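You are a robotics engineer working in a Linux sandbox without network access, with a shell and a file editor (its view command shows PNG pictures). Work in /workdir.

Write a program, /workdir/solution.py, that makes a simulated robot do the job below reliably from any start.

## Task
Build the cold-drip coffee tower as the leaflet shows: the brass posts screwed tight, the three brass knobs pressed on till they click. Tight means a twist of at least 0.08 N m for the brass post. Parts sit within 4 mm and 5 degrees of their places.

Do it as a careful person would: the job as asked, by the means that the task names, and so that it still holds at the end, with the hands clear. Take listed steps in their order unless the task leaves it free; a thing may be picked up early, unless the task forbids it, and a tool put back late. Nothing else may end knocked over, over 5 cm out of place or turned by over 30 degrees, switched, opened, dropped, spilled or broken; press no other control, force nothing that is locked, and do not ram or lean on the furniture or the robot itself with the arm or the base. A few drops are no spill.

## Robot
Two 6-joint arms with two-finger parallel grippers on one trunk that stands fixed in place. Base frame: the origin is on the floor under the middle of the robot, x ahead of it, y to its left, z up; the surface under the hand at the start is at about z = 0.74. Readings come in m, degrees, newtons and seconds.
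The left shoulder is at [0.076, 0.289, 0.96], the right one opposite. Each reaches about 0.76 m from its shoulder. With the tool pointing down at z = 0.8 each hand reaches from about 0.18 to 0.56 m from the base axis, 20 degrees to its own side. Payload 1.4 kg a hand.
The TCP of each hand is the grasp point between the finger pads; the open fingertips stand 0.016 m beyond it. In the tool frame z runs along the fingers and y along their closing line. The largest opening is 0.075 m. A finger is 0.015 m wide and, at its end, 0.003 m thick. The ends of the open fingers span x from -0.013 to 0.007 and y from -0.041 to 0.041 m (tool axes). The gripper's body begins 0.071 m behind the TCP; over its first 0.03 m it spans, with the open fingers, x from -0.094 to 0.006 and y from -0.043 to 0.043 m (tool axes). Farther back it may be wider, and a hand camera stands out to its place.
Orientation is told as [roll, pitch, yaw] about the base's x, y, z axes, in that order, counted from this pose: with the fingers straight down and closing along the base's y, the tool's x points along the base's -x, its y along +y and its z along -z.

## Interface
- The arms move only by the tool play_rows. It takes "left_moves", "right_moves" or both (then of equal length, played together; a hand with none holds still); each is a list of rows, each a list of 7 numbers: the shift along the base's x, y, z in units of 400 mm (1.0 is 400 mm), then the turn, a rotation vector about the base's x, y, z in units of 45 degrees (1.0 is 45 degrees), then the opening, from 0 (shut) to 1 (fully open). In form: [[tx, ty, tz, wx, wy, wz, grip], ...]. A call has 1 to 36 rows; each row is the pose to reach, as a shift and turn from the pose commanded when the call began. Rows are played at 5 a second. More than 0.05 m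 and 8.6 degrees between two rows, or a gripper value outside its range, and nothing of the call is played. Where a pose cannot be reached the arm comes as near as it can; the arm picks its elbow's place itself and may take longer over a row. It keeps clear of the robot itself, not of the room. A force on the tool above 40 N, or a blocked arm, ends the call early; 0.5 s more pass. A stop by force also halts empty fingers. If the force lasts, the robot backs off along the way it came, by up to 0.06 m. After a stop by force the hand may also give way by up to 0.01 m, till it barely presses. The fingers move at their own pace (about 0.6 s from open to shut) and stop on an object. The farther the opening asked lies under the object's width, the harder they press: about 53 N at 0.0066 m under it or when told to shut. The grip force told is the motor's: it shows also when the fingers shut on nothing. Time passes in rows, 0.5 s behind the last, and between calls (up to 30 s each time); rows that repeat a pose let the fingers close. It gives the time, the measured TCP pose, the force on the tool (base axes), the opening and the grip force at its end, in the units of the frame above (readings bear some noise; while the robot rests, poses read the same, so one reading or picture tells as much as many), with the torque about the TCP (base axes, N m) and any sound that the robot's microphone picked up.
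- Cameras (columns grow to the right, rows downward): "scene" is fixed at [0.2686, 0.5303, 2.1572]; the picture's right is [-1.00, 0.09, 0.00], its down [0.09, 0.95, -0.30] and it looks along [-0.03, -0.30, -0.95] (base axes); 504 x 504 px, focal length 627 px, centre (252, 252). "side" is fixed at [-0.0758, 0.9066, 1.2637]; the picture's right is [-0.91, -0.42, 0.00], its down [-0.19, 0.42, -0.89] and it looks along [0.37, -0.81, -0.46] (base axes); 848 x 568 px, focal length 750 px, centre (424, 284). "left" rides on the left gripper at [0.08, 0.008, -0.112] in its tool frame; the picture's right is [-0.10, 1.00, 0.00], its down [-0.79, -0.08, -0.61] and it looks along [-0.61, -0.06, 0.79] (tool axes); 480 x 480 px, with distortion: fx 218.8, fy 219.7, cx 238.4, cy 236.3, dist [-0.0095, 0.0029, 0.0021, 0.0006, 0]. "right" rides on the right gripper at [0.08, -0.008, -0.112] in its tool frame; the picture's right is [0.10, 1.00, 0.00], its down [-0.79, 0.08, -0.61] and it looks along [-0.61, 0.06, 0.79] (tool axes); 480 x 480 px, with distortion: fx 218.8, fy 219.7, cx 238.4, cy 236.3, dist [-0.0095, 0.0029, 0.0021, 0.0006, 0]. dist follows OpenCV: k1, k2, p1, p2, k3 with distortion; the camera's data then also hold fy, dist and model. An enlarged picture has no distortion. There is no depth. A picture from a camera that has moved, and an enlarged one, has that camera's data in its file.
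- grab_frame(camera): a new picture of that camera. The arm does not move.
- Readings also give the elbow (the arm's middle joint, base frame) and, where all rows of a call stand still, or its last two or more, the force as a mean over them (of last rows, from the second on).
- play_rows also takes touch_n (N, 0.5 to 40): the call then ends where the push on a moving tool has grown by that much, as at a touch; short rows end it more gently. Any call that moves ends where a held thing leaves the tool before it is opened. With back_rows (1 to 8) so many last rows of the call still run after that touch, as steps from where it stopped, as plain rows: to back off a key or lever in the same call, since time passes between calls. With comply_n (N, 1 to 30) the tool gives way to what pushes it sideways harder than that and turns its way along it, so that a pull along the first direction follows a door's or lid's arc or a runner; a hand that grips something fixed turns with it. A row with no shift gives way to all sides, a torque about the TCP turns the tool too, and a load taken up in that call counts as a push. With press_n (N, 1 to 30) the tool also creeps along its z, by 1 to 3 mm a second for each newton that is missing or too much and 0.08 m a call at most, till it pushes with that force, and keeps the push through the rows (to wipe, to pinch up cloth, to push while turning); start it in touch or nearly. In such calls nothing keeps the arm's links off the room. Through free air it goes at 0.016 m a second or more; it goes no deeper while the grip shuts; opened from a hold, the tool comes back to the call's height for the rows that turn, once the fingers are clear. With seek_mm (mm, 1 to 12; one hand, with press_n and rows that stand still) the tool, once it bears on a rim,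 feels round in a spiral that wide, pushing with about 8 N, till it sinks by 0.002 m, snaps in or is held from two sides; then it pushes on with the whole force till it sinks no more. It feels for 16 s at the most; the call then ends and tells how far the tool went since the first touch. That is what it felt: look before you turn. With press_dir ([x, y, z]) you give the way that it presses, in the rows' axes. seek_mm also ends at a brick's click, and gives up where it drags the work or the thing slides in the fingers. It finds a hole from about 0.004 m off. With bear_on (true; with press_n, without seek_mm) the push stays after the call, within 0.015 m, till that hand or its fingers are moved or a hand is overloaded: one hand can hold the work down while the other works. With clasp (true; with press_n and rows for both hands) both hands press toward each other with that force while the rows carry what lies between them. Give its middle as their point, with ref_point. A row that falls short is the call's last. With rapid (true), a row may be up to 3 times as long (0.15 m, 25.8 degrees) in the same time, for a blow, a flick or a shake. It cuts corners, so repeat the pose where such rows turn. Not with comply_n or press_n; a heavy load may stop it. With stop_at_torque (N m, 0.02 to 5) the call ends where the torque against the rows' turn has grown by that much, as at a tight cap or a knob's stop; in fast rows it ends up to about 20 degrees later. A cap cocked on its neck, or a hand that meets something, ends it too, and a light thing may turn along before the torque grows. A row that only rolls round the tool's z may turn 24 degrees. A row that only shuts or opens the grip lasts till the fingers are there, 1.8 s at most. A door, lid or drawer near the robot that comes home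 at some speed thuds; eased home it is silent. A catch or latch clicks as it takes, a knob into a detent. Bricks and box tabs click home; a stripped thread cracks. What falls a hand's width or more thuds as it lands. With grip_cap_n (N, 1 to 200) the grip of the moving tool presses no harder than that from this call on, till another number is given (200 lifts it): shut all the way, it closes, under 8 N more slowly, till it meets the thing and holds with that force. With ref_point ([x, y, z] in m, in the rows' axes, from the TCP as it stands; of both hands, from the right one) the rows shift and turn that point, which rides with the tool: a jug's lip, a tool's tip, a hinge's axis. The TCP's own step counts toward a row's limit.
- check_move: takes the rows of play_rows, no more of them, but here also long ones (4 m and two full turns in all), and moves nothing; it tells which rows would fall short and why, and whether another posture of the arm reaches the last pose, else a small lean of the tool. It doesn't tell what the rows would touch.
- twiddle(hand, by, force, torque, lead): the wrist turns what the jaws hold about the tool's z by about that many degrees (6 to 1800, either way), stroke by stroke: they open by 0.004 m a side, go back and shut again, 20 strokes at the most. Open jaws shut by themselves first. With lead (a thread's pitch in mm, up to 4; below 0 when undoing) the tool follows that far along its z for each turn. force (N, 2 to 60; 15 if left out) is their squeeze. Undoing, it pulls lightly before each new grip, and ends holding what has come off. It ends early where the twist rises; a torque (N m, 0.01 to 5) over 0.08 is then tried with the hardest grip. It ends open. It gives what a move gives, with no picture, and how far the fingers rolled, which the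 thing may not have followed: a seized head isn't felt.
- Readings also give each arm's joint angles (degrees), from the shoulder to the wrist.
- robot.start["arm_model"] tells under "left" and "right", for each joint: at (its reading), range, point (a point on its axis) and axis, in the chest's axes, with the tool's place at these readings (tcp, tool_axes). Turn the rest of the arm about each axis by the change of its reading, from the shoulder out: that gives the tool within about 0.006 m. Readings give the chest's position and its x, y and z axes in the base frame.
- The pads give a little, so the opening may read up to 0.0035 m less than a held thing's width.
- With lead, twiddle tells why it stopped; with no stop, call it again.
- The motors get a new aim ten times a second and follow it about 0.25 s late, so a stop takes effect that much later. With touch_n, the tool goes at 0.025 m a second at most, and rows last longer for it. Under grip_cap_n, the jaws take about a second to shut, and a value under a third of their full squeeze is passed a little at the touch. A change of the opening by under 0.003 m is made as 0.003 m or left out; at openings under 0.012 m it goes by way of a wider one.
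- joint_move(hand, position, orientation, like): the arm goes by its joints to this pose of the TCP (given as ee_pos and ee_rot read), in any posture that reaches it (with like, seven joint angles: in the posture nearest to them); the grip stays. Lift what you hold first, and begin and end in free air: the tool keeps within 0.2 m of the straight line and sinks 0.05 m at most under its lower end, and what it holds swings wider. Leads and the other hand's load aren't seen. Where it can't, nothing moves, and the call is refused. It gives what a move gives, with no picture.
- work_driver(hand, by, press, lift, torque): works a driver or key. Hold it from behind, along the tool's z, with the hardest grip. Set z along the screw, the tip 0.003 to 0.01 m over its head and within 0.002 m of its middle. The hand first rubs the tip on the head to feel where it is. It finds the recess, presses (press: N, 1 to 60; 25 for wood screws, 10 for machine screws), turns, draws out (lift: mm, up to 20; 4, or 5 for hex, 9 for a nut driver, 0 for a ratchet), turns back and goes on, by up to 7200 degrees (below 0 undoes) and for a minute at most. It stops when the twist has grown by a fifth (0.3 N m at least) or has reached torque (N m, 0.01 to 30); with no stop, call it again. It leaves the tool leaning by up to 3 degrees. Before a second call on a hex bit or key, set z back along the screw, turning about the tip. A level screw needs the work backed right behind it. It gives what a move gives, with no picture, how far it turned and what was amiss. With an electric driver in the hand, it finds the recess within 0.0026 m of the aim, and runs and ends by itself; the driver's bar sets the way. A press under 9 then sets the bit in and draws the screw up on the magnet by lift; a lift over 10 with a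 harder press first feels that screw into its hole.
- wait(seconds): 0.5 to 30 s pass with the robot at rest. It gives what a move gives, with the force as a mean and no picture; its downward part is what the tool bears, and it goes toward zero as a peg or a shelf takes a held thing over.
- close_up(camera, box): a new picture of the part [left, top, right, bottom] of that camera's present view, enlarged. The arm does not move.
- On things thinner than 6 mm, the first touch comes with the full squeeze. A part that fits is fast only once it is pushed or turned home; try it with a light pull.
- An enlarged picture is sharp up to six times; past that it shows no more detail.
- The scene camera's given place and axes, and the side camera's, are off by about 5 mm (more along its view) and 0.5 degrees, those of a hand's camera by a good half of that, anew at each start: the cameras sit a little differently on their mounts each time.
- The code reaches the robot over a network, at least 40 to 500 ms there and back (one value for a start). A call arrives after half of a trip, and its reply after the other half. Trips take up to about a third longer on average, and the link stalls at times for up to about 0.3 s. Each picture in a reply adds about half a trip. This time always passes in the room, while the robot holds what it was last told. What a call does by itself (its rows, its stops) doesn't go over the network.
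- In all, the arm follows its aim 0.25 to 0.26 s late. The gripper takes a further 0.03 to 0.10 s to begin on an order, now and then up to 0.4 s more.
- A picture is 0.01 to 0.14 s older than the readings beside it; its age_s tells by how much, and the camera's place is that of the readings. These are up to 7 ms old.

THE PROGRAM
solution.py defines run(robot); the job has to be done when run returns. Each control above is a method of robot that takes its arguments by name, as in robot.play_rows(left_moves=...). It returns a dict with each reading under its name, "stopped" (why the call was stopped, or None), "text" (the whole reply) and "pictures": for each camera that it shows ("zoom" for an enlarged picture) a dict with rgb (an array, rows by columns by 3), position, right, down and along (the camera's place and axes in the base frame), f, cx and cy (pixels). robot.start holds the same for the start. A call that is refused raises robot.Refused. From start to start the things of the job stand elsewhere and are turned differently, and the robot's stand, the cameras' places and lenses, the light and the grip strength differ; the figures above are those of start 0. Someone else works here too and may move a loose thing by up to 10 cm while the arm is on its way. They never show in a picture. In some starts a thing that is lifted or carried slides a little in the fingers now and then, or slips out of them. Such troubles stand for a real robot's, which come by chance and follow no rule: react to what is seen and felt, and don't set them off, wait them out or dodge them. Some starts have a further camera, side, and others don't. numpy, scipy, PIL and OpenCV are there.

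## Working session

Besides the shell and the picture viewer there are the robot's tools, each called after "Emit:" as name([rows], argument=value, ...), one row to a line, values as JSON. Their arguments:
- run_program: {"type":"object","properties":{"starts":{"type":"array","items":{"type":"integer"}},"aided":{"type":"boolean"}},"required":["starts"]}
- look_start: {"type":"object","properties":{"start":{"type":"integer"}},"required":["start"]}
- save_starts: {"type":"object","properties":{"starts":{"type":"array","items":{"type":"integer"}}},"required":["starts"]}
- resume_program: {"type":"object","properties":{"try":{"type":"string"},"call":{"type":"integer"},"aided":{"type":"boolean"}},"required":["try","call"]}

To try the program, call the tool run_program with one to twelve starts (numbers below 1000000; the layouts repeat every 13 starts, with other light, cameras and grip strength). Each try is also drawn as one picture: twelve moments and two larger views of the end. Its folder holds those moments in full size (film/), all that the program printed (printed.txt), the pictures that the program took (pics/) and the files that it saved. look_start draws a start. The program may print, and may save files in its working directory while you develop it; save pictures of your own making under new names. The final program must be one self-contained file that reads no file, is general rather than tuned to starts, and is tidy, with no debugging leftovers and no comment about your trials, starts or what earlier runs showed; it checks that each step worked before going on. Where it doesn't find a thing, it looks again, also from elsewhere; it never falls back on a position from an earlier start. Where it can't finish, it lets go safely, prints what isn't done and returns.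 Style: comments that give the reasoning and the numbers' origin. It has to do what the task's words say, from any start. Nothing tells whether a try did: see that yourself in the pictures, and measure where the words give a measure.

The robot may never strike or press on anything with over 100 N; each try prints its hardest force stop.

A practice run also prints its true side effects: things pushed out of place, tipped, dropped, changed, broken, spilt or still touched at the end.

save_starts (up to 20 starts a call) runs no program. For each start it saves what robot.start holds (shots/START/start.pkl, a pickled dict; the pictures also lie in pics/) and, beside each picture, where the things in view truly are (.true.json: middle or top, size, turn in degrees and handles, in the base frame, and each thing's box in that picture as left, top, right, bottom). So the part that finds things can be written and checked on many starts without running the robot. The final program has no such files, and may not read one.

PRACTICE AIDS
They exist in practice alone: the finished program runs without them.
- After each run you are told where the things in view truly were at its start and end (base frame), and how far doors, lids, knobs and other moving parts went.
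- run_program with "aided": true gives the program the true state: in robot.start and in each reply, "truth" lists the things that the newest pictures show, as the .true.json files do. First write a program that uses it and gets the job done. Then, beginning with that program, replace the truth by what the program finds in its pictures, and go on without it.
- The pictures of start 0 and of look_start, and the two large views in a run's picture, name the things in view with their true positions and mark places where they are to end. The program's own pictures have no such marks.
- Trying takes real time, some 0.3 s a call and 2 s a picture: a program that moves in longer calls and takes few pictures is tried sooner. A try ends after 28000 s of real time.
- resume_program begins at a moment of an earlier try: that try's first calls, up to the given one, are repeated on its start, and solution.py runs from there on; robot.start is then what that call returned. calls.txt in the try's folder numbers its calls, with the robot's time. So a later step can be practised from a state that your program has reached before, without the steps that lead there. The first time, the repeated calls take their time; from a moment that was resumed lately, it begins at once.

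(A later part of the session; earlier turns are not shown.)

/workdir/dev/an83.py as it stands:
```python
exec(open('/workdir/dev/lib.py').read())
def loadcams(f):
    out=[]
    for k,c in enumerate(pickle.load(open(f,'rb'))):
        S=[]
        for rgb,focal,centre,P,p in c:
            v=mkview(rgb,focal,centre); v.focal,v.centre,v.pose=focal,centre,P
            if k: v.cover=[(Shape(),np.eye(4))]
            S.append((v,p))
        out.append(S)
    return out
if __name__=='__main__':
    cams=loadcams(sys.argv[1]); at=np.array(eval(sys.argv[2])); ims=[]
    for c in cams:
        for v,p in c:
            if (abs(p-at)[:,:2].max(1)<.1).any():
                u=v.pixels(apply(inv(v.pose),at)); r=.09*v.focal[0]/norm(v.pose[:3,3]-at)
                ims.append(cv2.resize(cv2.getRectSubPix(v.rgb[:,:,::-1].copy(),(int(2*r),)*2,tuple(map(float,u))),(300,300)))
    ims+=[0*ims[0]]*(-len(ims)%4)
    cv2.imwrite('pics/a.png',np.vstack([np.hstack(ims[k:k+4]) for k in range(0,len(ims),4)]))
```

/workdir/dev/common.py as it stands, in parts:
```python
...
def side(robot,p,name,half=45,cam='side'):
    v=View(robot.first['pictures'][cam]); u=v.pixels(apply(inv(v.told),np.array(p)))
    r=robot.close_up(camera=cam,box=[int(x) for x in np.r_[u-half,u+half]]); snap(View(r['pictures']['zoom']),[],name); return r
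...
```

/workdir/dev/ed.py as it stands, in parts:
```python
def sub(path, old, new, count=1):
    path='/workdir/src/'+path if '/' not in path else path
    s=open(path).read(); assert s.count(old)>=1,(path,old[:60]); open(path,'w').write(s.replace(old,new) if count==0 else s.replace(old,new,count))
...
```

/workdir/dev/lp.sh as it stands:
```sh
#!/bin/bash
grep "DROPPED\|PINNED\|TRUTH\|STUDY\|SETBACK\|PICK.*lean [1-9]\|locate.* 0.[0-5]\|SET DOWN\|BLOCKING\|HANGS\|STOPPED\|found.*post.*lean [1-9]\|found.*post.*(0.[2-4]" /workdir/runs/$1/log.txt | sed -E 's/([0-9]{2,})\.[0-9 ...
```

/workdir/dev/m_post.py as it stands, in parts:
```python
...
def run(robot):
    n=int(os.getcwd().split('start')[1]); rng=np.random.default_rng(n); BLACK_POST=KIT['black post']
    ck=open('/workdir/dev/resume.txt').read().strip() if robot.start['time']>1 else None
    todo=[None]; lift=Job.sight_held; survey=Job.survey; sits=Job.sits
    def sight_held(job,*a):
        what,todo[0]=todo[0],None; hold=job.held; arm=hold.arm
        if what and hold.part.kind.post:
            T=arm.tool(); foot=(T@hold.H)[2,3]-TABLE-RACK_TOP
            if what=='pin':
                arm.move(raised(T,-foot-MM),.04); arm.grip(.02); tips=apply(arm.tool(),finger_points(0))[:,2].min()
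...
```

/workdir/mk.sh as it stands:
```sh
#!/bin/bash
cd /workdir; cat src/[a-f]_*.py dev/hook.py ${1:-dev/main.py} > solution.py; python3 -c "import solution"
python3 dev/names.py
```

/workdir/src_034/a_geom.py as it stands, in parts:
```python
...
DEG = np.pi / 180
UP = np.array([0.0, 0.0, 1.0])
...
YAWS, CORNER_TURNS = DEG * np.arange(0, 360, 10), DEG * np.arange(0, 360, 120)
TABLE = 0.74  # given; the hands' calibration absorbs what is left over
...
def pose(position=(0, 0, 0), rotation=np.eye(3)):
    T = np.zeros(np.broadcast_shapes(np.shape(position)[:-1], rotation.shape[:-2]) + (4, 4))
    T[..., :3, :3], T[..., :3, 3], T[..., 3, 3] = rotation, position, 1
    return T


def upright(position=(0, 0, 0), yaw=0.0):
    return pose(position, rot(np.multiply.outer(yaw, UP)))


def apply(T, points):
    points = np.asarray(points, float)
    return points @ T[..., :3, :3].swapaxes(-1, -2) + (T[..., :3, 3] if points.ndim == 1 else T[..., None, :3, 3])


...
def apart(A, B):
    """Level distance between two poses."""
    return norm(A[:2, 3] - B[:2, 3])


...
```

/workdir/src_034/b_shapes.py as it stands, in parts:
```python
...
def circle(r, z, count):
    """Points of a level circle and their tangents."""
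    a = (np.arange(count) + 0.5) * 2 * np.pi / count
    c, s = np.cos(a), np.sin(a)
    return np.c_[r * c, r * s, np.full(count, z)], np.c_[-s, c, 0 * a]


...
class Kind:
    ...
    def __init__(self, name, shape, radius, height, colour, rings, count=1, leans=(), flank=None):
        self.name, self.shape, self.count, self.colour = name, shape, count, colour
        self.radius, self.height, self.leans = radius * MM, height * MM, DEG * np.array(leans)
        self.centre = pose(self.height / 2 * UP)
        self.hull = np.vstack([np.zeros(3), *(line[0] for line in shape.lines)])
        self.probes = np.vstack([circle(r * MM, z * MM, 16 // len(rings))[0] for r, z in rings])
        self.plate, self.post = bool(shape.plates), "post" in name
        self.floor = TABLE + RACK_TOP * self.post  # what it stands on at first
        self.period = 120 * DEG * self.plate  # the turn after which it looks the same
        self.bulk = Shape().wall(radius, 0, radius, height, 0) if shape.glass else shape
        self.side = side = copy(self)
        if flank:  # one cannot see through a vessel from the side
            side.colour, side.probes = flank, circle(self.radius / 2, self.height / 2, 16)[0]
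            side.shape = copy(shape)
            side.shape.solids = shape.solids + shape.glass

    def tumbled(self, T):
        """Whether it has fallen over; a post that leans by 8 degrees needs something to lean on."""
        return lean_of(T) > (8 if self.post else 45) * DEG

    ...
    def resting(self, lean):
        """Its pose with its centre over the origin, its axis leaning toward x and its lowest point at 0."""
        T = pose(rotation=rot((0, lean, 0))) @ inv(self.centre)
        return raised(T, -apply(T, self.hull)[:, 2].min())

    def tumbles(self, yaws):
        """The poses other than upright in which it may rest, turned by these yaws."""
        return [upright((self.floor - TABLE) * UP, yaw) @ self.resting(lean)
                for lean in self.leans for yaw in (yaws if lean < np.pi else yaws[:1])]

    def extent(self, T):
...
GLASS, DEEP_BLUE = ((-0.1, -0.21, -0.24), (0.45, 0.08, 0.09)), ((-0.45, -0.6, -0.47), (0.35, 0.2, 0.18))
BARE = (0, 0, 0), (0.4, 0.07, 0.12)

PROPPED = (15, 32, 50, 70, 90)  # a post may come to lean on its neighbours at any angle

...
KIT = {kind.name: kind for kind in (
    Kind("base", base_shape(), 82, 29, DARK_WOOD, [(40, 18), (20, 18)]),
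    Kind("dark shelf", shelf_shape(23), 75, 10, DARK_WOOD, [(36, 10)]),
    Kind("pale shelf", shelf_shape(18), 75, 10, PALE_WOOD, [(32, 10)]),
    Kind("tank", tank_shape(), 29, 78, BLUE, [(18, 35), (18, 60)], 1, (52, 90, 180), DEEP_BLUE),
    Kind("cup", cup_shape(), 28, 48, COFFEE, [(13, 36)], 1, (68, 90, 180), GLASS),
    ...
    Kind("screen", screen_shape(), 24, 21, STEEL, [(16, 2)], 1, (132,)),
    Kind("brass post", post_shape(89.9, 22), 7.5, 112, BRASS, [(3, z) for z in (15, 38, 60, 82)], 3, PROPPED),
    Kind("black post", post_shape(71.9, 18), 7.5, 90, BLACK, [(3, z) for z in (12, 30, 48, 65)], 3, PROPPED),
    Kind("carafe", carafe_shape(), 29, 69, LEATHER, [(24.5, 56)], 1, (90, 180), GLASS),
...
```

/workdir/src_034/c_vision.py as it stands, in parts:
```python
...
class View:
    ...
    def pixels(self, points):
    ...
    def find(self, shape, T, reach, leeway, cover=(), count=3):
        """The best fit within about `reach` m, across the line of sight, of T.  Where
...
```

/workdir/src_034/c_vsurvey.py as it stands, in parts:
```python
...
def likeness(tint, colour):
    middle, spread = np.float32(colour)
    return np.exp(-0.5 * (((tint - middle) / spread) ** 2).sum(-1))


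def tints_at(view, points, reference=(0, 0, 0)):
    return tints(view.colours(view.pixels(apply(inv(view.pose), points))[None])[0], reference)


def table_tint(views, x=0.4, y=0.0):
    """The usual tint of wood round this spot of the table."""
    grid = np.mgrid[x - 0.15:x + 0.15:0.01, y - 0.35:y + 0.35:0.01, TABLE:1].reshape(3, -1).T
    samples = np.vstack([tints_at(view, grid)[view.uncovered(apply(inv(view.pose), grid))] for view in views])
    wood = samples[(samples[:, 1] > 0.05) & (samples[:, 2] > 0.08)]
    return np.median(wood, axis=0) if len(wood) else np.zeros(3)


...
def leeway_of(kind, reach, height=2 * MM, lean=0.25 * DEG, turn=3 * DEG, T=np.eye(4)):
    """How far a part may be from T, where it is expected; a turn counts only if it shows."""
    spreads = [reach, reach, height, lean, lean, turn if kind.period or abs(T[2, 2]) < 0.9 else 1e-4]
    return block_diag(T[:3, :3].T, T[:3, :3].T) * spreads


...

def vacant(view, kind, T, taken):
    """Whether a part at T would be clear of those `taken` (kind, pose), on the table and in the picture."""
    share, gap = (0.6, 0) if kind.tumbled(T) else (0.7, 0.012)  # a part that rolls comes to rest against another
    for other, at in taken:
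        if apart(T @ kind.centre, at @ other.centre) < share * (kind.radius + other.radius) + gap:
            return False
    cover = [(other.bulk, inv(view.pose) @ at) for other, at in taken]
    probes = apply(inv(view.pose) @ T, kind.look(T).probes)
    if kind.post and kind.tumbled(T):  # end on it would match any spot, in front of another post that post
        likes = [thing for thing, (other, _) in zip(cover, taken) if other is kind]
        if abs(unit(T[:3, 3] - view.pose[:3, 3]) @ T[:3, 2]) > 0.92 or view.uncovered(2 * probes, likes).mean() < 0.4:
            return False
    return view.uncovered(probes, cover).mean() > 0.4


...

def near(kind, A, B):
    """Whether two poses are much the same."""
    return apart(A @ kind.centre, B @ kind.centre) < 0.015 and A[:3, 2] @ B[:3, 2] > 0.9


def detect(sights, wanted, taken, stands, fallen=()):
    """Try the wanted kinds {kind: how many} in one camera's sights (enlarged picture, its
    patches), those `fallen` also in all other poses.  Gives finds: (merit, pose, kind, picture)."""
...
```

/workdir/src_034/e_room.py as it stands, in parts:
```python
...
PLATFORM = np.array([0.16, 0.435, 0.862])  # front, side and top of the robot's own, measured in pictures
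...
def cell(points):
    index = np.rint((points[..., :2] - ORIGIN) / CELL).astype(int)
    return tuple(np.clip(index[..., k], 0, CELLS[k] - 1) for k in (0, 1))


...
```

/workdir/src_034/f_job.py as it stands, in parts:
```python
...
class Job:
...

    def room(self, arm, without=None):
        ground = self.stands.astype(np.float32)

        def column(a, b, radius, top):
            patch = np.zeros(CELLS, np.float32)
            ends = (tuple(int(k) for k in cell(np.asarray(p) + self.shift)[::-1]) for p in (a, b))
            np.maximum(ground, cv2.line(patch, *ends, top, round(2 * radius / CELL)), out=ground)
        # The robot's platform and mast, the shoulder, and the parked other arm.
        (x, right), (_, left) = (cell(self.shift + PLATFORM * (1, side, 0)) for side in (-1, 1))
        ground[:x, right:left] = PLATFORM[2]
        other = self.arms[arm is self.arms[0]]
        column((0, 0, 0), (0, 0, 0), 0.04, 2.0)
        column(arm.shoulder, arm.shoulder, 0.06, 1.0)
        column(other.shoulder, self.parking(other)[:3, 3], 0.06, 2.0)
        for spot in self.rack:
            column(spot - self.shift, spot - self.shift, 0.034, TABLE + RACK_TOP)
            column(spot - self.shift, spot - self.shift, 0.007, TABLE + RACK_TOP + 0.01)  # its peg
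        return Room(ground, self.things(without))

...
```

```bash
cd /workdir; for s in 58 61 64; do echo "== $s"; W=80 dev/lp.sh 034_start$s; done
```

```text
== 58
10 found BR [318 190 810 ] lean 0 yaw 0 [(0.47)];148 locate BR 0.71;160 DROPPED lift BR;160 Lost('dropped');236 found BR [555 113 752] lean 95 yaw 59 [(0.65)];237 TRUTH BR [560 104 747 ] tilt 90;241 locate BR 0.78;277 locate BR 0.66;289 DROPPED way BR;289 Lost('dropped');369 found BR [555 113 747] lean 97 yaw 57 [(1.1)];369 found BR [553 100 757] lean 89 yaw 65 [(1.02)];370 TRUTH BR [315 222 812 ] tilt 24;376 STUDY BR 0.68 [560 106 745] lean 90 yaw 64 ;376 BLOCKING 10 [('BR', array([525, 67]))];376 Lost('no grasp of the BR ;455 found BR [551 91 746] lean 96 yaw -112 [(0.91)];455 found BR [315 225 807] lean 22 yaw -93 [(0.71)];462 STUDY BR 0.72 [315 225 810] lean 24 yaw -91 ;462 PICK BR left cost 0.36 tilt 10 [316 247 759] lean 24 to lean 0;465 locate BR 0.78;474 SET DOWN BR [470 100 740] 0.03837822347213139 tilt 34;486 locate BR 0.7;522 STUDY BR 0.54 [551 87 745 ] lean 90 yaw -116 ;522 PICK BR right cost 1.28 tilt 40 [576 137 745] lean 90 to lean 0;528 locate BR 0.56;541 PINNED 0.0;541 Lost('the BR has slipped from the fingers');625 found BR [552 100 756] lean 91 yaw 66 [(0.9)];626 TRUTH BR [558 108 747 ] tilt 90;633 STUDY BR 0.17 [527 85 735] lean 95 yaw 58 ;633 Lost('the BR is not where it was');714 found BR [500 67 755 ] lean 91 yaw 66 [(1.09)];715 TRUTH BR [500 69 748 ] tilt 90;721 STUDY BR 0.68 [500 71 746] lean 90 yaw 67 ;721 PICK BR right cost 6.19 tilt 30 [478 20 746] lean 90 to lean 90;727 locate BR 0.64;738 SET DOWN BR [ 412 -258 747] 0.21407768941989122 tilt 30;747 PICK BR right cost 4.58 tilt -35 [ 415 -258 745] lean 90 to lean 0;750 locate BR 0.73;759 SET DOWN BR [ 440 -210 740] 0.6321336509290213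 tilt 55;804 locate BK 0.78;817 DROPPED way BK;905 locate BK 0.71;920 DROPPED lift BK;995 found BK [326 -89 791] lean 19 yaw 59 [(0.5)];996 TRUTH BK [ 2.42 174 53 ] tilt 90;1002 STUDY BK 0.21 [306 -87 787] lean 31 yaw 109 ;1002 Lost('the BK is not where it was');1073 found BK [260 152 781] lean 17 yaw -78 [(0.94)];1081 STUDY BK 0.43 [269 136 791] lean 2 yaw -28 ;1081 PICK BK right cost 1.89 tilt 24 [268 136 746] lean 2 ;1087 locate BK 0.75;1101 SET DOWN BK [ 440 -210 740] 0.03807157131663898 tilt 22;1113 TRUTH BK [ 441 -211 785 ] tilt 0;
== 61
10 found BR [466 304 810 ] lean 0 yaw 0 [(0.49)];10 found BR [463 200 810 ] lean 0 yaw 0 [(0.48)];10 found BR [464 252 810 ] lean 0 yaw 0 [(0.4)];10 found BK [408 253 799 ] lean 0 yaw 0 [(0.37)];10 found BK [407 201 799 ] lean 0 yaw 0 [(0.35)];144 locate BR 0.66;156 DROPPED lift BR;156 Lost('dropped');234 found BR [484 111 745 ] lean 93 yaw -126 [(0.83)];235 TRUTH BR [485 109 747 ] tilt 90;238 locate BR 0.74;292 locate BR 0.72;302 DROPPED way BR;302 Lost('dropped');382 found BR [475 121 757] lean 95 yaw -125 [(0.76)];382 found BR [477 103 759] lean 89 yaw -129 [(0.72)];389 STUDY BR 0.68 [480 110 750] lean 90 yaw -129 ;389 BLOCKING 6.710366275673543 [('BR', array([512, 147]))];389 Lost('no grasp of the BR ;466 found BR [480 114 752] lean 94 yaw -126 [(0.87)];470 locate BR 0.72;505 STUDY BR 0.73 [480 110 746] lean 90 yaw -129 ;505 PICK BR right cost 0.97 tilt 30 [515 154 746] lean 90 to lean 0;510 locate BR 0.62;523 PINNED 0.0;523 Lost('the BR has slipped from the fingers');606 found BR [486 115 753] lean 94 yaw -126 [(1.0)];607 TRUTH BR [490 111 748 ] tilt 90;613 STUDY BR 0.73 [486 112 746] lean 90 yaw -129 ;613 PICK BR right cost 1.07 tilt 30 [521 155 746] lean 90 to lean 0;618 locate BR 0.63;628 SET DOWN BR [440 90 740] 0.835791184023774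 tilt -60;641 locate BR 0.75;675 locate BK 0.8;686 DROPPED way BK;770 locate BK 0.71;785 DROPPED lift BK;786 HANGS;788 SET DOWN BK [430 150 740] 0.03791913387543381 tilt 50;882 TRUTH BK [434 154 785 ] tilt 0;
== 64
10 found BK [298 96 799 ] lean 0 yaw 0 [(0.46)];150 locate BR 0.72;163 DROPPED way BR;163 Lost('dropped');238 found BR [416 124 769] lean 76 yaw 68 [(0.69)];239 TRUTH BR [420 129 748 ] tilt 90;242 locate BR 0.67;276 locate BR 0.76;279 locate BR 0.76;290 DROPPED lift BR;290 Lost('dropped');372 found BR [370 155 805] lean 18 yaw 60 [(0.99)];372 found BR [421 121 748] lean 92 yaw 64 [(0.88)];373 TRUTH BR [368 162 813 ] tilt 19;379 STUDY BR 0.69 [367 156 812] lean 19 yaw 56 ;379 PICK BR right cost 0.36 tilt 30 [357 141 759] lean 19 to lean 0;384 locate BR 0.77;396 SET DOWN BR [ 540 -390 740] 0.037929730380347665 tilt 49;409 locate BR 0.76;448 STUDY BR 0.64 [419 120 744] lean 90 yaw 65 ;448 BLOCKING 7.236420114896498 [('dark shelf', array([491 , 99]))];454 locate dark shelf 0.77 [ 4.08 2.17 -0.13 0.07 -0.11 0.08];463 SET DOWN dark shelf [ 450 -430 740] 0.8231683681114927 tilt 30;473 PICK BR left cost 1.43 tilt -20 [395 69 744] lean 90 to lean 0;477 locate BR 0.72;488 SET DOWN BR [500 100 740] 0.43428243652830084 tilt 70;502 locate BR 0.72;567 locate BK 0.76;570 locate BK 0.76;581 DROPPED way BK;659 found BK [309 143 793] lean 12 yaw -69 [(0.9)];663 locate BK 0.78;674 DROPPED lift BK;675 HANGS;677 SET DOWN BK [450 70 740] 0.038276207688032485 tilt 28;769 TRUTH BK [456 73 785 ] tilt 0;
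```

```bash
cd /workdir; for s in 62 56 59 52; do echo "== $s"; W=70 dev/lp.sh 034_start$s | tr ';' '\n' | tail -22 | tr '\n' ';' ; echo; ls runs/034_start$s/*.pkl | xargs -n1 basename | tr '\n' ' '; done; grep -n "def apart" -A3 src/a_geom.py; sed -n 1,60p src/e_room.py
```

```text
== 62
1028 PICK BR left cost 0.41 tilt 40 [659 292 763] lean 7 ;1031 locate BR 0.77;1046 TowerLost('the tower is not where it was');1050 SET DOWN BR [560 250 740] 0.05476362543946235 tilt 37;1140 found BR [515 217 745] lean 98 yaw -96 [(0.62)];1141 TRUTH BR [552 257 819 ] tilt 7;1141 TRUTH BR [407 -48 8. ] tilt 90;1148 STUDY BR 0.71 [509 219 751] lean 100 yaw -91 ;1148 Lost('no grasp of the BR ;1225 found BR [503 225 756] lean 93 yaw -97 [(0.52)];1226 TRUTH BR [552 258 819 ] tilt 7;1232 STUDY BR 0.72 [509 217 751] lean 100 yaw -91 ;1232 Lost('no grasp of the BR ;1304 found BR [511 240 747] lean 96 yaw 76 [(0.5)];1311 STUDY BR 0.74 [508 217 751] lean 101 yaw -91 ;1311 Lost('no grasp of the BR ;1390 found BR [508 237 761 ] lean 78 yaw 91 [(0.65)];1397 STUDY BR 0.63 [509 239 756] lean 80 yaw 89 ;1397 PICK BR left cost 2.28 tilt -25 [508 184 746 ] lean 80 to lean 0;1401 locate BR 0.72;1413 Trouble('the fingers do not get round the BR');;
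cams0.pkl cams1.pkl cams10.pkl cams11.pkl cams12.pkl cams13.pkl cams2.pkl cams3.pkl cams4.pkl cams5.pkl cams6.pkl cams7.pkl cams8.pkl cams9.pkl ck01_136.pkl ck02_260.pkl ck03_384.pkl cks10_1141.pkl cks11_1226.pkl cks12_1305.pkl cks13_1391.pkl cks1_227.pkl cks2_354.pkl cks3_466.pkl cks4_553.pkl cks5_639.pkl cks6_740.pkl cks7_821.pkl cks8_901.pkl cks9_1022.pkl first.pkl joints.pkl rec.pkl == 56
705 DROPPED lift BK;786 found BK [151 87 764] lean 91 yaw -90 [(0.5)];786 found BK [152 27 766] lean 89 yaw 90 [(0.5)];787 TRUTH BK [454 256 748 ] tilt 90;794 STUDY BK 0.21 [152 95 757] lean 90 yaw -70 ;794 Lost('the BK is not where it was');875 found BK [349 -92 802] lean 12 yaw 76 [(0.41)];875 found BK [448 274 744] lean 88 yaw 60 [(0.39)];882 STUDY BK 0.48 [455 267 746] lean 90 yaw 61 ;882 PICK BK left cost 2.86 tilt -30 [433 228 746] lean 90 to lean 0;886 locate BK 0.77;899 SET DOWN BK [540 50 740] 0.28754725687107907 tilt 58;917 STUDY BK 0.29 [ 374 -104 810] lean 49 yaw -144 ;917 Lost('the BK is not where it was');990 found BK [537 455 771] lean 69 yaw -112 [(0.38)];991 TRUTH BK [537 37 785 ] tilt 0;997 STUDY BK 0.17 [514 461 760] lean 16 yaw 129 ;997 Lost('the BK is not where it was');1073 found BK [351 -21 796] lean 33 yaw 150 [(0.36)];1081 STUDY BK 0.18 [363 -42 794] lean 19 yaw -150 ;1081 Lost('the BK is not where it was');;
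cams0.pkl cams1.pkl cams2.pkl cams3.pkl cams4.pkl cams5.pkl cams6.pkl cams7.pkl cams8.pkl cams9.pkl ck01_146.pkl ck02_272.pkl ck03_397.pkl cks1_240.pkl cks2_366.pkl cks3_496.pkl cks4_688.pkl cks5_787.pkl cks6_876.pkl cks7_991.pkl cks8_1074.pkl cks9_1162.pkl first.pkl joints.pkl rec.pkl == 59
496 STUDY BR 0.71 [ 519 -204 746] lean 90 yaw 59 ;496 PICK BR right cost 4.96 tilt 40 [ 491 -252 746] lean 90 to lean 90;499 locate BR 0.7;507 SET DOWN BR [ 282 -241 747] 0.6170503778728119 tilt 40;516 PICK BR right cost 1.17 tilt -25 [ 280 -243 748 ] lean 90 to lean ;519 locate BR 0.73;526 SET DOWN BR [ 470 -280 740] 0.15228896604054737 tilt 64;538 locate BR 0.73;571 locate BK 0.72;586 DROPPED way BK;675 locate BK 0.79;687 DROPPED lift BK;768 found BK [293 23 781] lean 53 yaw 64 [(0.52)];769 TRUTH BK [299 -13 748 ] tilt 90;775 STUDY BK 0.28 [263 17 790] lean 47 yaw 109 ;775 Lost('the BK is not where it was');855 found BK [286 157 791] lean 15 yaw -79 [(0.91)];863 STUDY BK 0.81 [289 149 796 ] lean 0 yaw -152 ;868 locate BK 0.7;878 SET DOWN BK [ 450 -460 740] 0.03821154326584726 tilt 23;891 TRUTH BK [ 452 -462 785 ] tilt 0;;
cams0.pkl cams1.pkl cams2.pkl cams3.pkl cams4.pkl cams5.pkl cams6.pkl ck01_144.pkl ck02_276.pkl ck03_311.pkl cks1_245.pkl cks2_398.pkl cks3_490.pkl cks4_672.pkl cks5_769.pkl cks6_856.pkl first.pkl joints.pkl rec.pkl == 52
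520 locate BK 0.67;530 DROPPED way BK;608 found BK [182 200 799 ] lean 0 yaw 0 [(0.46)];608 found BK [ 339 -160 777 ] lean 69 yaw -120 [(0.4)];609 TRUTH BK [180 357 755 ] tilt 106;612 locate BK 0.6;623 DROPPED lift BK;706 found BK [182 200 799 ] lean 0 yaw 0 [(0.48)];706 found BK [ 341 -160 786 ] lean 51 yaw -127 [(0.39)];714 STUDY BK 0.24 [ 331 -134 765] lean 95 yaw 57 ;714 Lost('the BK is not where it was');795 found BK [ 160 -159 805] lean 52 yaw -80 [(0.63)];795 found BK [ 158 -112 799] lean 19 yaw 53 [(0.49)];803 STUDY BK 0.51 [ 157 -159 796] lean 90 yaw -89 ;803 Lost('no grasp of the BK ;884 found BK [182 200 799 ] lean 0 yaw 0 [(0.48)];884 found BK [516 480 790] lean 27 yaw -92 [(0.43)];891 STUDY BK 0.18 [527 509 811 ] lean 74 yaw -72 ;891 Lost('the BK is not where it was');964 found BK [182 200 799 ] lean 0 yaw 0 [(0.48)];964 found BK [301 232 799 ] lean 0 yaw 0 [(0.41)];;
cams0.pkl cams1.pkl cams2.pkl cams3.pkl cams4.pkl cams5.pkl cams6.pkl cams7.pkl ck01_140.pkl ck02_281.pkl ck03_420.pkl cks1_234.pkl cks2_388.pkl cks3_609.pkl cks4_707.pkl cks5_796.pkl cks6_885.pkl cks7_965.pkl first.pkl joints.pkl rec.pkl 120:def apart(A, B):
121-    """Level distance between two poses."""
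122-    return norm(A[:2, 3] - B[:2, 3])
123-


# ---------------------------------------------------------------- free space

CELL, ORIGIN, CELLS = 2 * MM, np.array([-0.2, -0.8]), (560, 800)  # the map's grid
MARGINS = MM * np.array([0, 2, 4, 7, 10, 15, 22, 30])
PLATFORM = np.array([0.16, 0.435, 0.862])  # front, side and top of the robot's own, measured in pictures


def box(x, y, z, counts):
    """Points that fill a box given in mm."""
    return MM * np.stack(np.meshgrid(*map(np.linspace, *zip(x, y, z), counts)), -1).reshape(-1, 3)


def finger_points(opening):
    z = np.linspace(FINGER[0, 0] + 2.5 * MM, FINGER[-1, 0], 12)
    far, thick = (np.interp(-z, -FINGER[:, 0], FINGER[:, k]) for k in (1, 2))
    return np.vstack([np.c_[6.2 * MM + share * (far - 6.2 * MM), side * (opening / 2 + layer * thick), z]
                      for side in (-1, 1) for share in np.linspace(0, 1, 5) for layer in (0, 1 - 0.5 * share)])


# The rest of the hand in tool axes, from the robot's data and from pictures:
# its body, the wrist behind it, and the camera with its stalk.
HAND = np.vstack([
    box((-94, 8), (-45, 45), (-70, -100), (10, 9, 2)), box((-74, -14), (-30, 30), (-120, -200), (2, 4, 4)),
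    apply(pose((0.088, 0, -0.122), rot((0, -0.65, 0))), box((-14, 14), (-24, 24), (-14, 14), (3, 5, 3))),
    box((0, 60), (-8, 8), (-120, -120), (6, 2, 1))])
DECK = Shape()  # the platform as something that hides things
DECK.solids.append(solid(box((-200, 160), (-435, 435), (800, 862), (2, 2, 2))))
BALL = np.vstack([-UP, circle(1, 0, 8)[0], circle(0.7, -0.7, 6)[0]])  # lower half of a unit ball


def cell(points):
    index = np.rint((points[..., :2] - ORIGIN) / CELL).astype(int)
    return tuple(np.clip(index[..., k], 0, CELLS[k] - 1) for k in (0, 1))


def cell_points(stride=1):
    """The cells' middles on the table."""
    xy = ORIGIN + CELL * np.moveaxis(np.mgrid[:CELLS[0]:stride, :CELLS[1]:stride], 0, -1)
    return np.dstack([xy, np.full(xy.shape[:2], TABLE)])


def disc(radius):
    return cv2.getStructuringElement(cv2.MORPH_ELLIPSE, (2 * round(radius / CELL) + 1,) * 2)


def stand_heights(cameras, places):
    """Heights of the leaflet stands: wide colourless areas behind the parts' places
    where no picture shows wood.  None rises faster than 4 in 1 or above 0.29 m."""
    grid = cell_points(2)
    wood, pale = np.zeros((2, *grid.shape[:2]), bool)
    for sights in cameras:
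        table = table_tint([view for view, _ in sights])
        for view, _ in sights:
            points = apply(inv(view.pose), grid)
            u = view.pixels(points)
            tint, seen = tints(view.colours(u), table), view.contains(u) & (grid[..., 0] > 0.3)
            seen[seen] = view.uncovered(points[seen])
            wood |= seen & (likeness(tint, BARE) > 0.3)
```

```bash
cd /workdir; python3 - <<'E'
exec(open('/workdir/dev/an83.py').read().split("if __name__")[0])
rows=[]
for f,at in (('runs/034_start52/cams3.pkl',(.180,.357,.755)),('runs/034_start56/cams5.pkl',(.303,.041,.748)),('runs/034_start59/cams5.pkl',(.299,-.013,.748)),('runs/034_start56/cams5.pkl',(.454,.256,.748))):
    cams=loadcams(f); at=np.array(at); ims=[]
    for c in cams:
        for v,p in c:
            if (abs(p-at)[:,:2].max(1)<.085).any():
                u=v.pixels(apply(inv(v.pose),at)); r=.09*v.focal[0]/norm(v.pose[:3,3]-at)
                ims.append(cv2.resize(cv2.getRectSubPix(v.rgb[:,:,::-1].copy(),(int(2*r),)*2,tuple(map(float,u))),(230,230)))
    ims=(ims+[0*ims[0]]*5)[:5]; rows.append(np.hstack(ims))
cv2.imwrite('pics/a.png',np.vstack(rows))
E
```

```text
(no output)
```

View /workdir/pics/a.png

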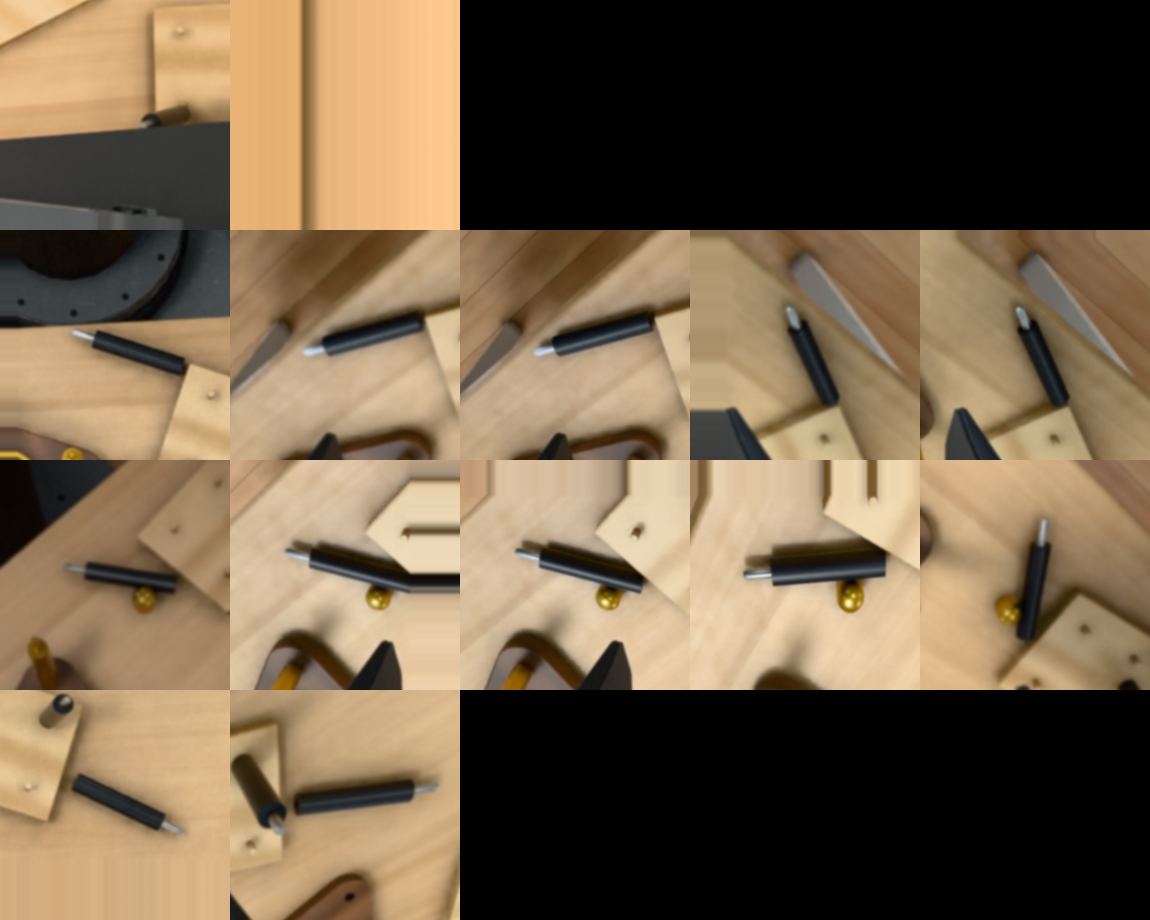

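```bash
cd /workdir; ./mk.sh dev/m_post.py >/dev/null; python3 - <<'E'
exec(open('/workdir/dev/an83.py').read().split("if __name__")[0])
def tint_of(f,at,name):
    kind=KIT[name]; cams=loadcams(f); at=np.array(at)
    for c in cams:
        table=table_tint([v for v,_ in c])
        for v,p in c:
            if (abs(p-at)[:,:2].max(1)<.07).any():
                best=None
                for yaw in YAWS[::2]:
                    T=upright((at[0],at[1],TABLE),yaw)@kind.resting(np.pi/2)
                    fit=v.find(kind.shape,inv(v.pose)@T,.02,leeway_of(kind,.012,.002,2*DEG,8*DEG,T),(),2)
                    if best is None or fit.score>best.score: best=fit
                t=tints_at(v,apply(v.pose@best.T,kind.probes),table)
                print(name,bool(v.cover),'%.2f'%best.score,np.median(t,0).round(2),t.std(0).round(2),'like %.2f'%likeness(t,kind.colour).mean())
for f,at in (('runs/034_start56/cams5.pkl',(.303,.041,.748)),('runs/034_start59/cams5.pkl',(.299,-.013,.748)),('runs/034_start56/cams5.pkl',(.454,.256,.748))): tint_of(f,at,'black post')
for f,at in (('runs/034_start58/cams1.pkl',(.560,.104,.748)),('runs/034_start61/cams1.pkl',(.485,.109,.748)),('runs/034_start64/cams1.pkl',(.42,.129,.748)),('runs/034_start59/cams3.pkl',(.519,-.204,.748))): tint_of(f,at,'brass post')
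E
```

```text
brass post False 0.46 [-0.28  0.04  0.98] [0.09 0.01 0.26] like 0.61
brass post True 0.43 [-1.39 -0.02 -0.04] [0.5  0.09 0.66] like 0.17
brass post True 0.69 [-0.3   0.06  1.08] [0.11 0.05 0.24] like 0.78
brass post True 0.65 [-0.35  0.05  1.2 ] [0.07 0.01 0.16] like 0.82
brass post False 0.33 [-0.25  0.05  0.78] [0.28 0.07 0.42] like 0.50
brass post True 0.33 [-0.57  0.17  1.27] [0.25 0.06 0.48] like 0.61
brass post True 0.31 [-0.43  0.13  1.6 ] [0.22 0.06 0.29] like 0.71
brass post True 0.26 [-0.38  0.05  1.2 ] [0.13 0.06 0.35] like 0.76
brass post False 0.42 [-0.33  0.06  1.13] [0.07 0.03 0.24] like 0.76
brass post True 0.59 [-0.35  0.06  1.01] [0.32 0.06 0.61] like 0.51
brass post True 0.40 [-0.34  0.04  1.18] [0.04 0.01 0.06] like 0.83
brass post True 0.44 [-0.28  0.05  1.39] [0.11 0.03 0.22] like 0.78
brass post False 0.62 [-0.19  0.04  0.72] [0.09 0.02 0.15] like 0.45
brass post True 0.63 [-0.29  0.05  1.18] [0.22 0.05 0.47] like 0.62
```

```bash
cd /workdir; python3 - <<'E'
exec(open('/workdir/dev/an83.py').read().split("if __name__")[0])
def tint_of(f,at,name):
    kind=KIT[name]; cams=loadcams(f); at=np.array(at)
    for c in cams:
        table=table_tint([v for v,_ in c])
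        for v,p in c:
            if (abs(p-at)[:,:2].max(1)<.085).any():
                best=None
                for yaw in YAWS[::1]:
                    T=upright((at[0],at[1],TABLE),yaw)@kind.resting(np.pi/2)
                    fit=v.find(kind.shape,inv(v.pose)@T,.02,leeway_of(kind,.012,.002,2*DEG,8*DEG,T),(),2)
                    if best is None or fit.score>best.score: best=fit
                t=tints_at(v,apply(v.pose@best.T,kind.probes),table)
                print(name,bool(v.cover),'%.2f'%best.score,np.median(t,0).round(2),t.std(0).round(2),'like %.2f'%likeness(t,kind.colour).mean())
for f,at in (('runs/034_start56/cams5.pkl',(.303,.041,.748)),('runs/034_start59/cams5.pkl',(.299,-.013,.748)),('runs/034_start56/cams5.pkl',(.454,.256,.748))): tint_of(f,at,'black post')
E
```

```text
black post False 0.73 [-1.19 -0.27 -0.37] [0.16 0.04 0.02] like 0.10
black post True 0.71 [-1.09 -0.27 -0.36] [0.5  0.06 0.05] like 0.06
black post True 0.71 [-1.05 -0.28 -0.37] [0.54 0.06 0.07] like 0.05
black post True 0.74 [-1.32 -0.28 -0.37] [0.05 0.02 0.02] like 0.10
black post True 0.73 [-1.39 -0.31 -0.38] [0.06 0.03 0.02] like 0.09
black post True 0.73 [-1.26 -0.3  -0.37] [0.1  0.02 0.02] like 0.09
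black post False 0.71 [-1.02 -0.21 -0.31] [0.22 0.01 0.01] like 0.18
black post True 0.59 [-1.87  0.15  0.58] [0.16 0.05 0.24] like 0.33
black post True 0.56 [-1.78 -0.19 -0.28] [0.59 0.14 0.22] like 0.20
black post True 0.64 [-1.39 -0.22 -0.3 ] [0.54 0.11 0.11] like 0.21
black post True 0.66 [-1.52 -0.23 -0.36] [0.23 0.03 0.03] like 0.12
black post True 0.66 [-1.5  -0.25 -0.37] [0.29 0.04 0.04] like 0.11
black post True 0.00 [ 0.08 -0.01 -0.03] [0. 0. 0.] like 0.04
black post True 0.68 [-1.07 -0.24 -0.36] [0.14 0.01 0.04] like 0.13
black post False 0.72 [-1.27 -0.27 -0.33] [0.06 0.01 0.03] like 0.14
black post True 0.71 [-1.24 -0.22 -0.28] [0.2  0.06 0.07] like 0.25
```

```bash
cd /workdir; python3 - <<'E'
exec(open('dev/ed.py').read())
sub('b_shapes.py','''        if flank:  # one cannot see through a vessel from the side
            side.colour, side.probes = flank, circle(self.radius / 2, self.height / 2, 16)[0]
            side.shape = copy(shape)
''','''        side.colour = flank or colour
        if shape.glass:  # one cannot see through a vessel from the side
            side.probes, side.shape = circle(self.radius / 2, self.height / 2, 16)[0], copy(shape)
''')
sub('b_shapes.py','''        """The poses other than upright in which it may rest, turned by these yaws."""
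        return [upright((self.floor - TABLE) * UP, yaw) @ self.resting(lean)
''','''        """The poses other than upright in which it may rest, turned by these yaws.
        A steep post is most likely on the rack, a flat one on the table."""
        return [upright((self.floor - TABLE) * np.cos(lean) * UP, yaw) @ self.resting(lean)
''')
sub('b_shapes.py','''BARE = (0, 0, 0), (0.4, 0.07, 0.12)
''','''BARE = (0, 0, 0), (0.4, 0.07, 0.12)
JET = (-1.3, -0.14, -0.15), (0.55, 0.2, 0.35)  # the more a black post leans, the less it mirrors the table
''')
sub('b_shapes.py','''[(3, z) for z in (12, 30, 48, 65)], 3, PROPPED),''','''[(3, z) for z in (12, 30, 48, 65)], 3, PROPPED, JET),''')
sub('c_vsurvey.py','''    for other, at in taken:
        if apart(T @ kind.centre, at @ other.centre) < share * (kind.radius + other.radius) + gap:
            return False
''','''    for other, at in taken:
        least = share * (kind.radius + other.radius) + gap
        if apart(T @ kind.centre, at @ other.centre) < least or other is kind and near(kind, T, at):
            return False
''')
sub('c_vsurvey.py','''def near(kind, A, B):
    """Whether two poses are much the same."""
    return apart(A @ kind.centre, B @ kind.centre) < 0.015 and A[:3, 2] @ B[:3, 2] > 0.9


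''','')
sub('c_vsurvey.py','''def vacant(view, kind, T, taken):''','''def near(kind, A, B):
    """Whether two poses are much the same.  Of a fallen post, mixed-up ends shift the middle by its pin's length."""
    gap, alike = apart(A @ kind.centre, B @ kind.centre), A[:3, 2] @ B[:3, 2]
    return gap < 0.035 and abs(alike) > 0.8 if kind.post and kind.tumbled(A) else gap < 0.015 and alike > 0.9


def vacant(view, kind, T, taken):''')
sub('f_job.py','''    def room(self, arm, without=None):
        ground = self.stands.astype(np.float32)

''','''    def furniture(self):
        """The heights of the leaflet stands and of the robot's platform."""
        ground = self.stands.astype(np.float32)
        (x, right), (_, left) = (cell(self.shift + PLATFORM * (1, side, 0)) for side in (-1, 1))
        ground[:x, right:left] = PLATFORM[2]
        return ground

    def room(self, arm, without=None):
        ground = self.furniture()

''')
sub('f_job.py','''        # The robot's platform and mast, the shoulder, and the parked other arm.
        (x, right), (_, left) = (cell(self.shift + PLATFORM * (1, side, 0)) for side in (-1, 1))
        ground[:x, right:left] = PLATFORM[2]
''','''        # The robot's mast, the shoulder, and the parked other arm.
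''')
E
grep -n "stands" src/*.py | grep -v "^src/e_room"; grep -h "found.*\[1[0-9][0-9]\." runs/03[02]*/log.txt | sed -E 's/^\[[0-9 .]*\] *//' | awk '{print}' | sort -t'[' -k2 -n | head -8
```

```text
src/b_shapes.py:160:        self.floor = TABLE + RACK_TOP * self.post  # what it stands on at first
src/c_vision.py:44:        self.cover = []  # (shape, its pose in camera axes) of what stands in the way
src/c_vsurvey.py:127:def detect(sights, wanted, taken, stands, fallen=()):
src/c_vsurvey.py:140:                          if stands[cell(apply(T, kind.hull))].max() < TABLE + 0.06]  # the leaflets show parts, too
src/c_vsurvey.py:153:def weigh(cameras, wanted, taken, stands, fallen, vain):
src/c_vsurvey.py:157:              for merit, T, kind, view in detect(sights, wanted, taken, stands, fallen)]
src/f_job.py:170:        self.stands = np.full(CELLS, TABLE)
src/f_job.py:181:    # What stands where
src/f_job.py:190:        """The heights of the leaflet stands and of the robot's platform."""
src/f_job.py:191:        ground = self.stands.astype(np.float32)
src/f_job.py:261:        """Go to a pose over and round what stands in the way."""
src/f_job.py:340:        finds = weigh(cameras, wanted, taken, self.stands, self.fallen, self.vain)
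src/f_job.py:391:        again = choose(detect(cameras[0], {BASE: 1}, [], self.stands), {BASE: 1}, [], 0.45)
src/f_job.py:394:        self.stands = stand_heights(cameras, [T[:3, 3] for _, T in self.things()])
src/f_job.py:797:        """Take a knob that stands on its pin anew and press it, in a posture in which the
found black post [174.68 193.56 799.  ] lean 0 yaw 0 [(0.57, False)]
found black post [174.7  193.58 799.  ] lean 0 yaw 0 [(0.57, False)]
found black post [174.72 193.58 799.  ] lean 0 yaw 0 [(0.57, False)]
found black post [176.45 245.56 799.  ] lean 0 yaw 0 [(0.55, False)]
found black post [176.66 245.64 799.  ] lean 0 yaw 0 [(0.56, False)]
found black post [176.69 245.64 799.  ] lean 0 yaw 0 [(0.56, False)]
found screen [177.77  60.6  750.5 ] lean 0 yaw 0 [(0.93, True)]
found black post [178.27 297.33 799.  ] lean 0 yaw 0 [(0.6, False)]
```

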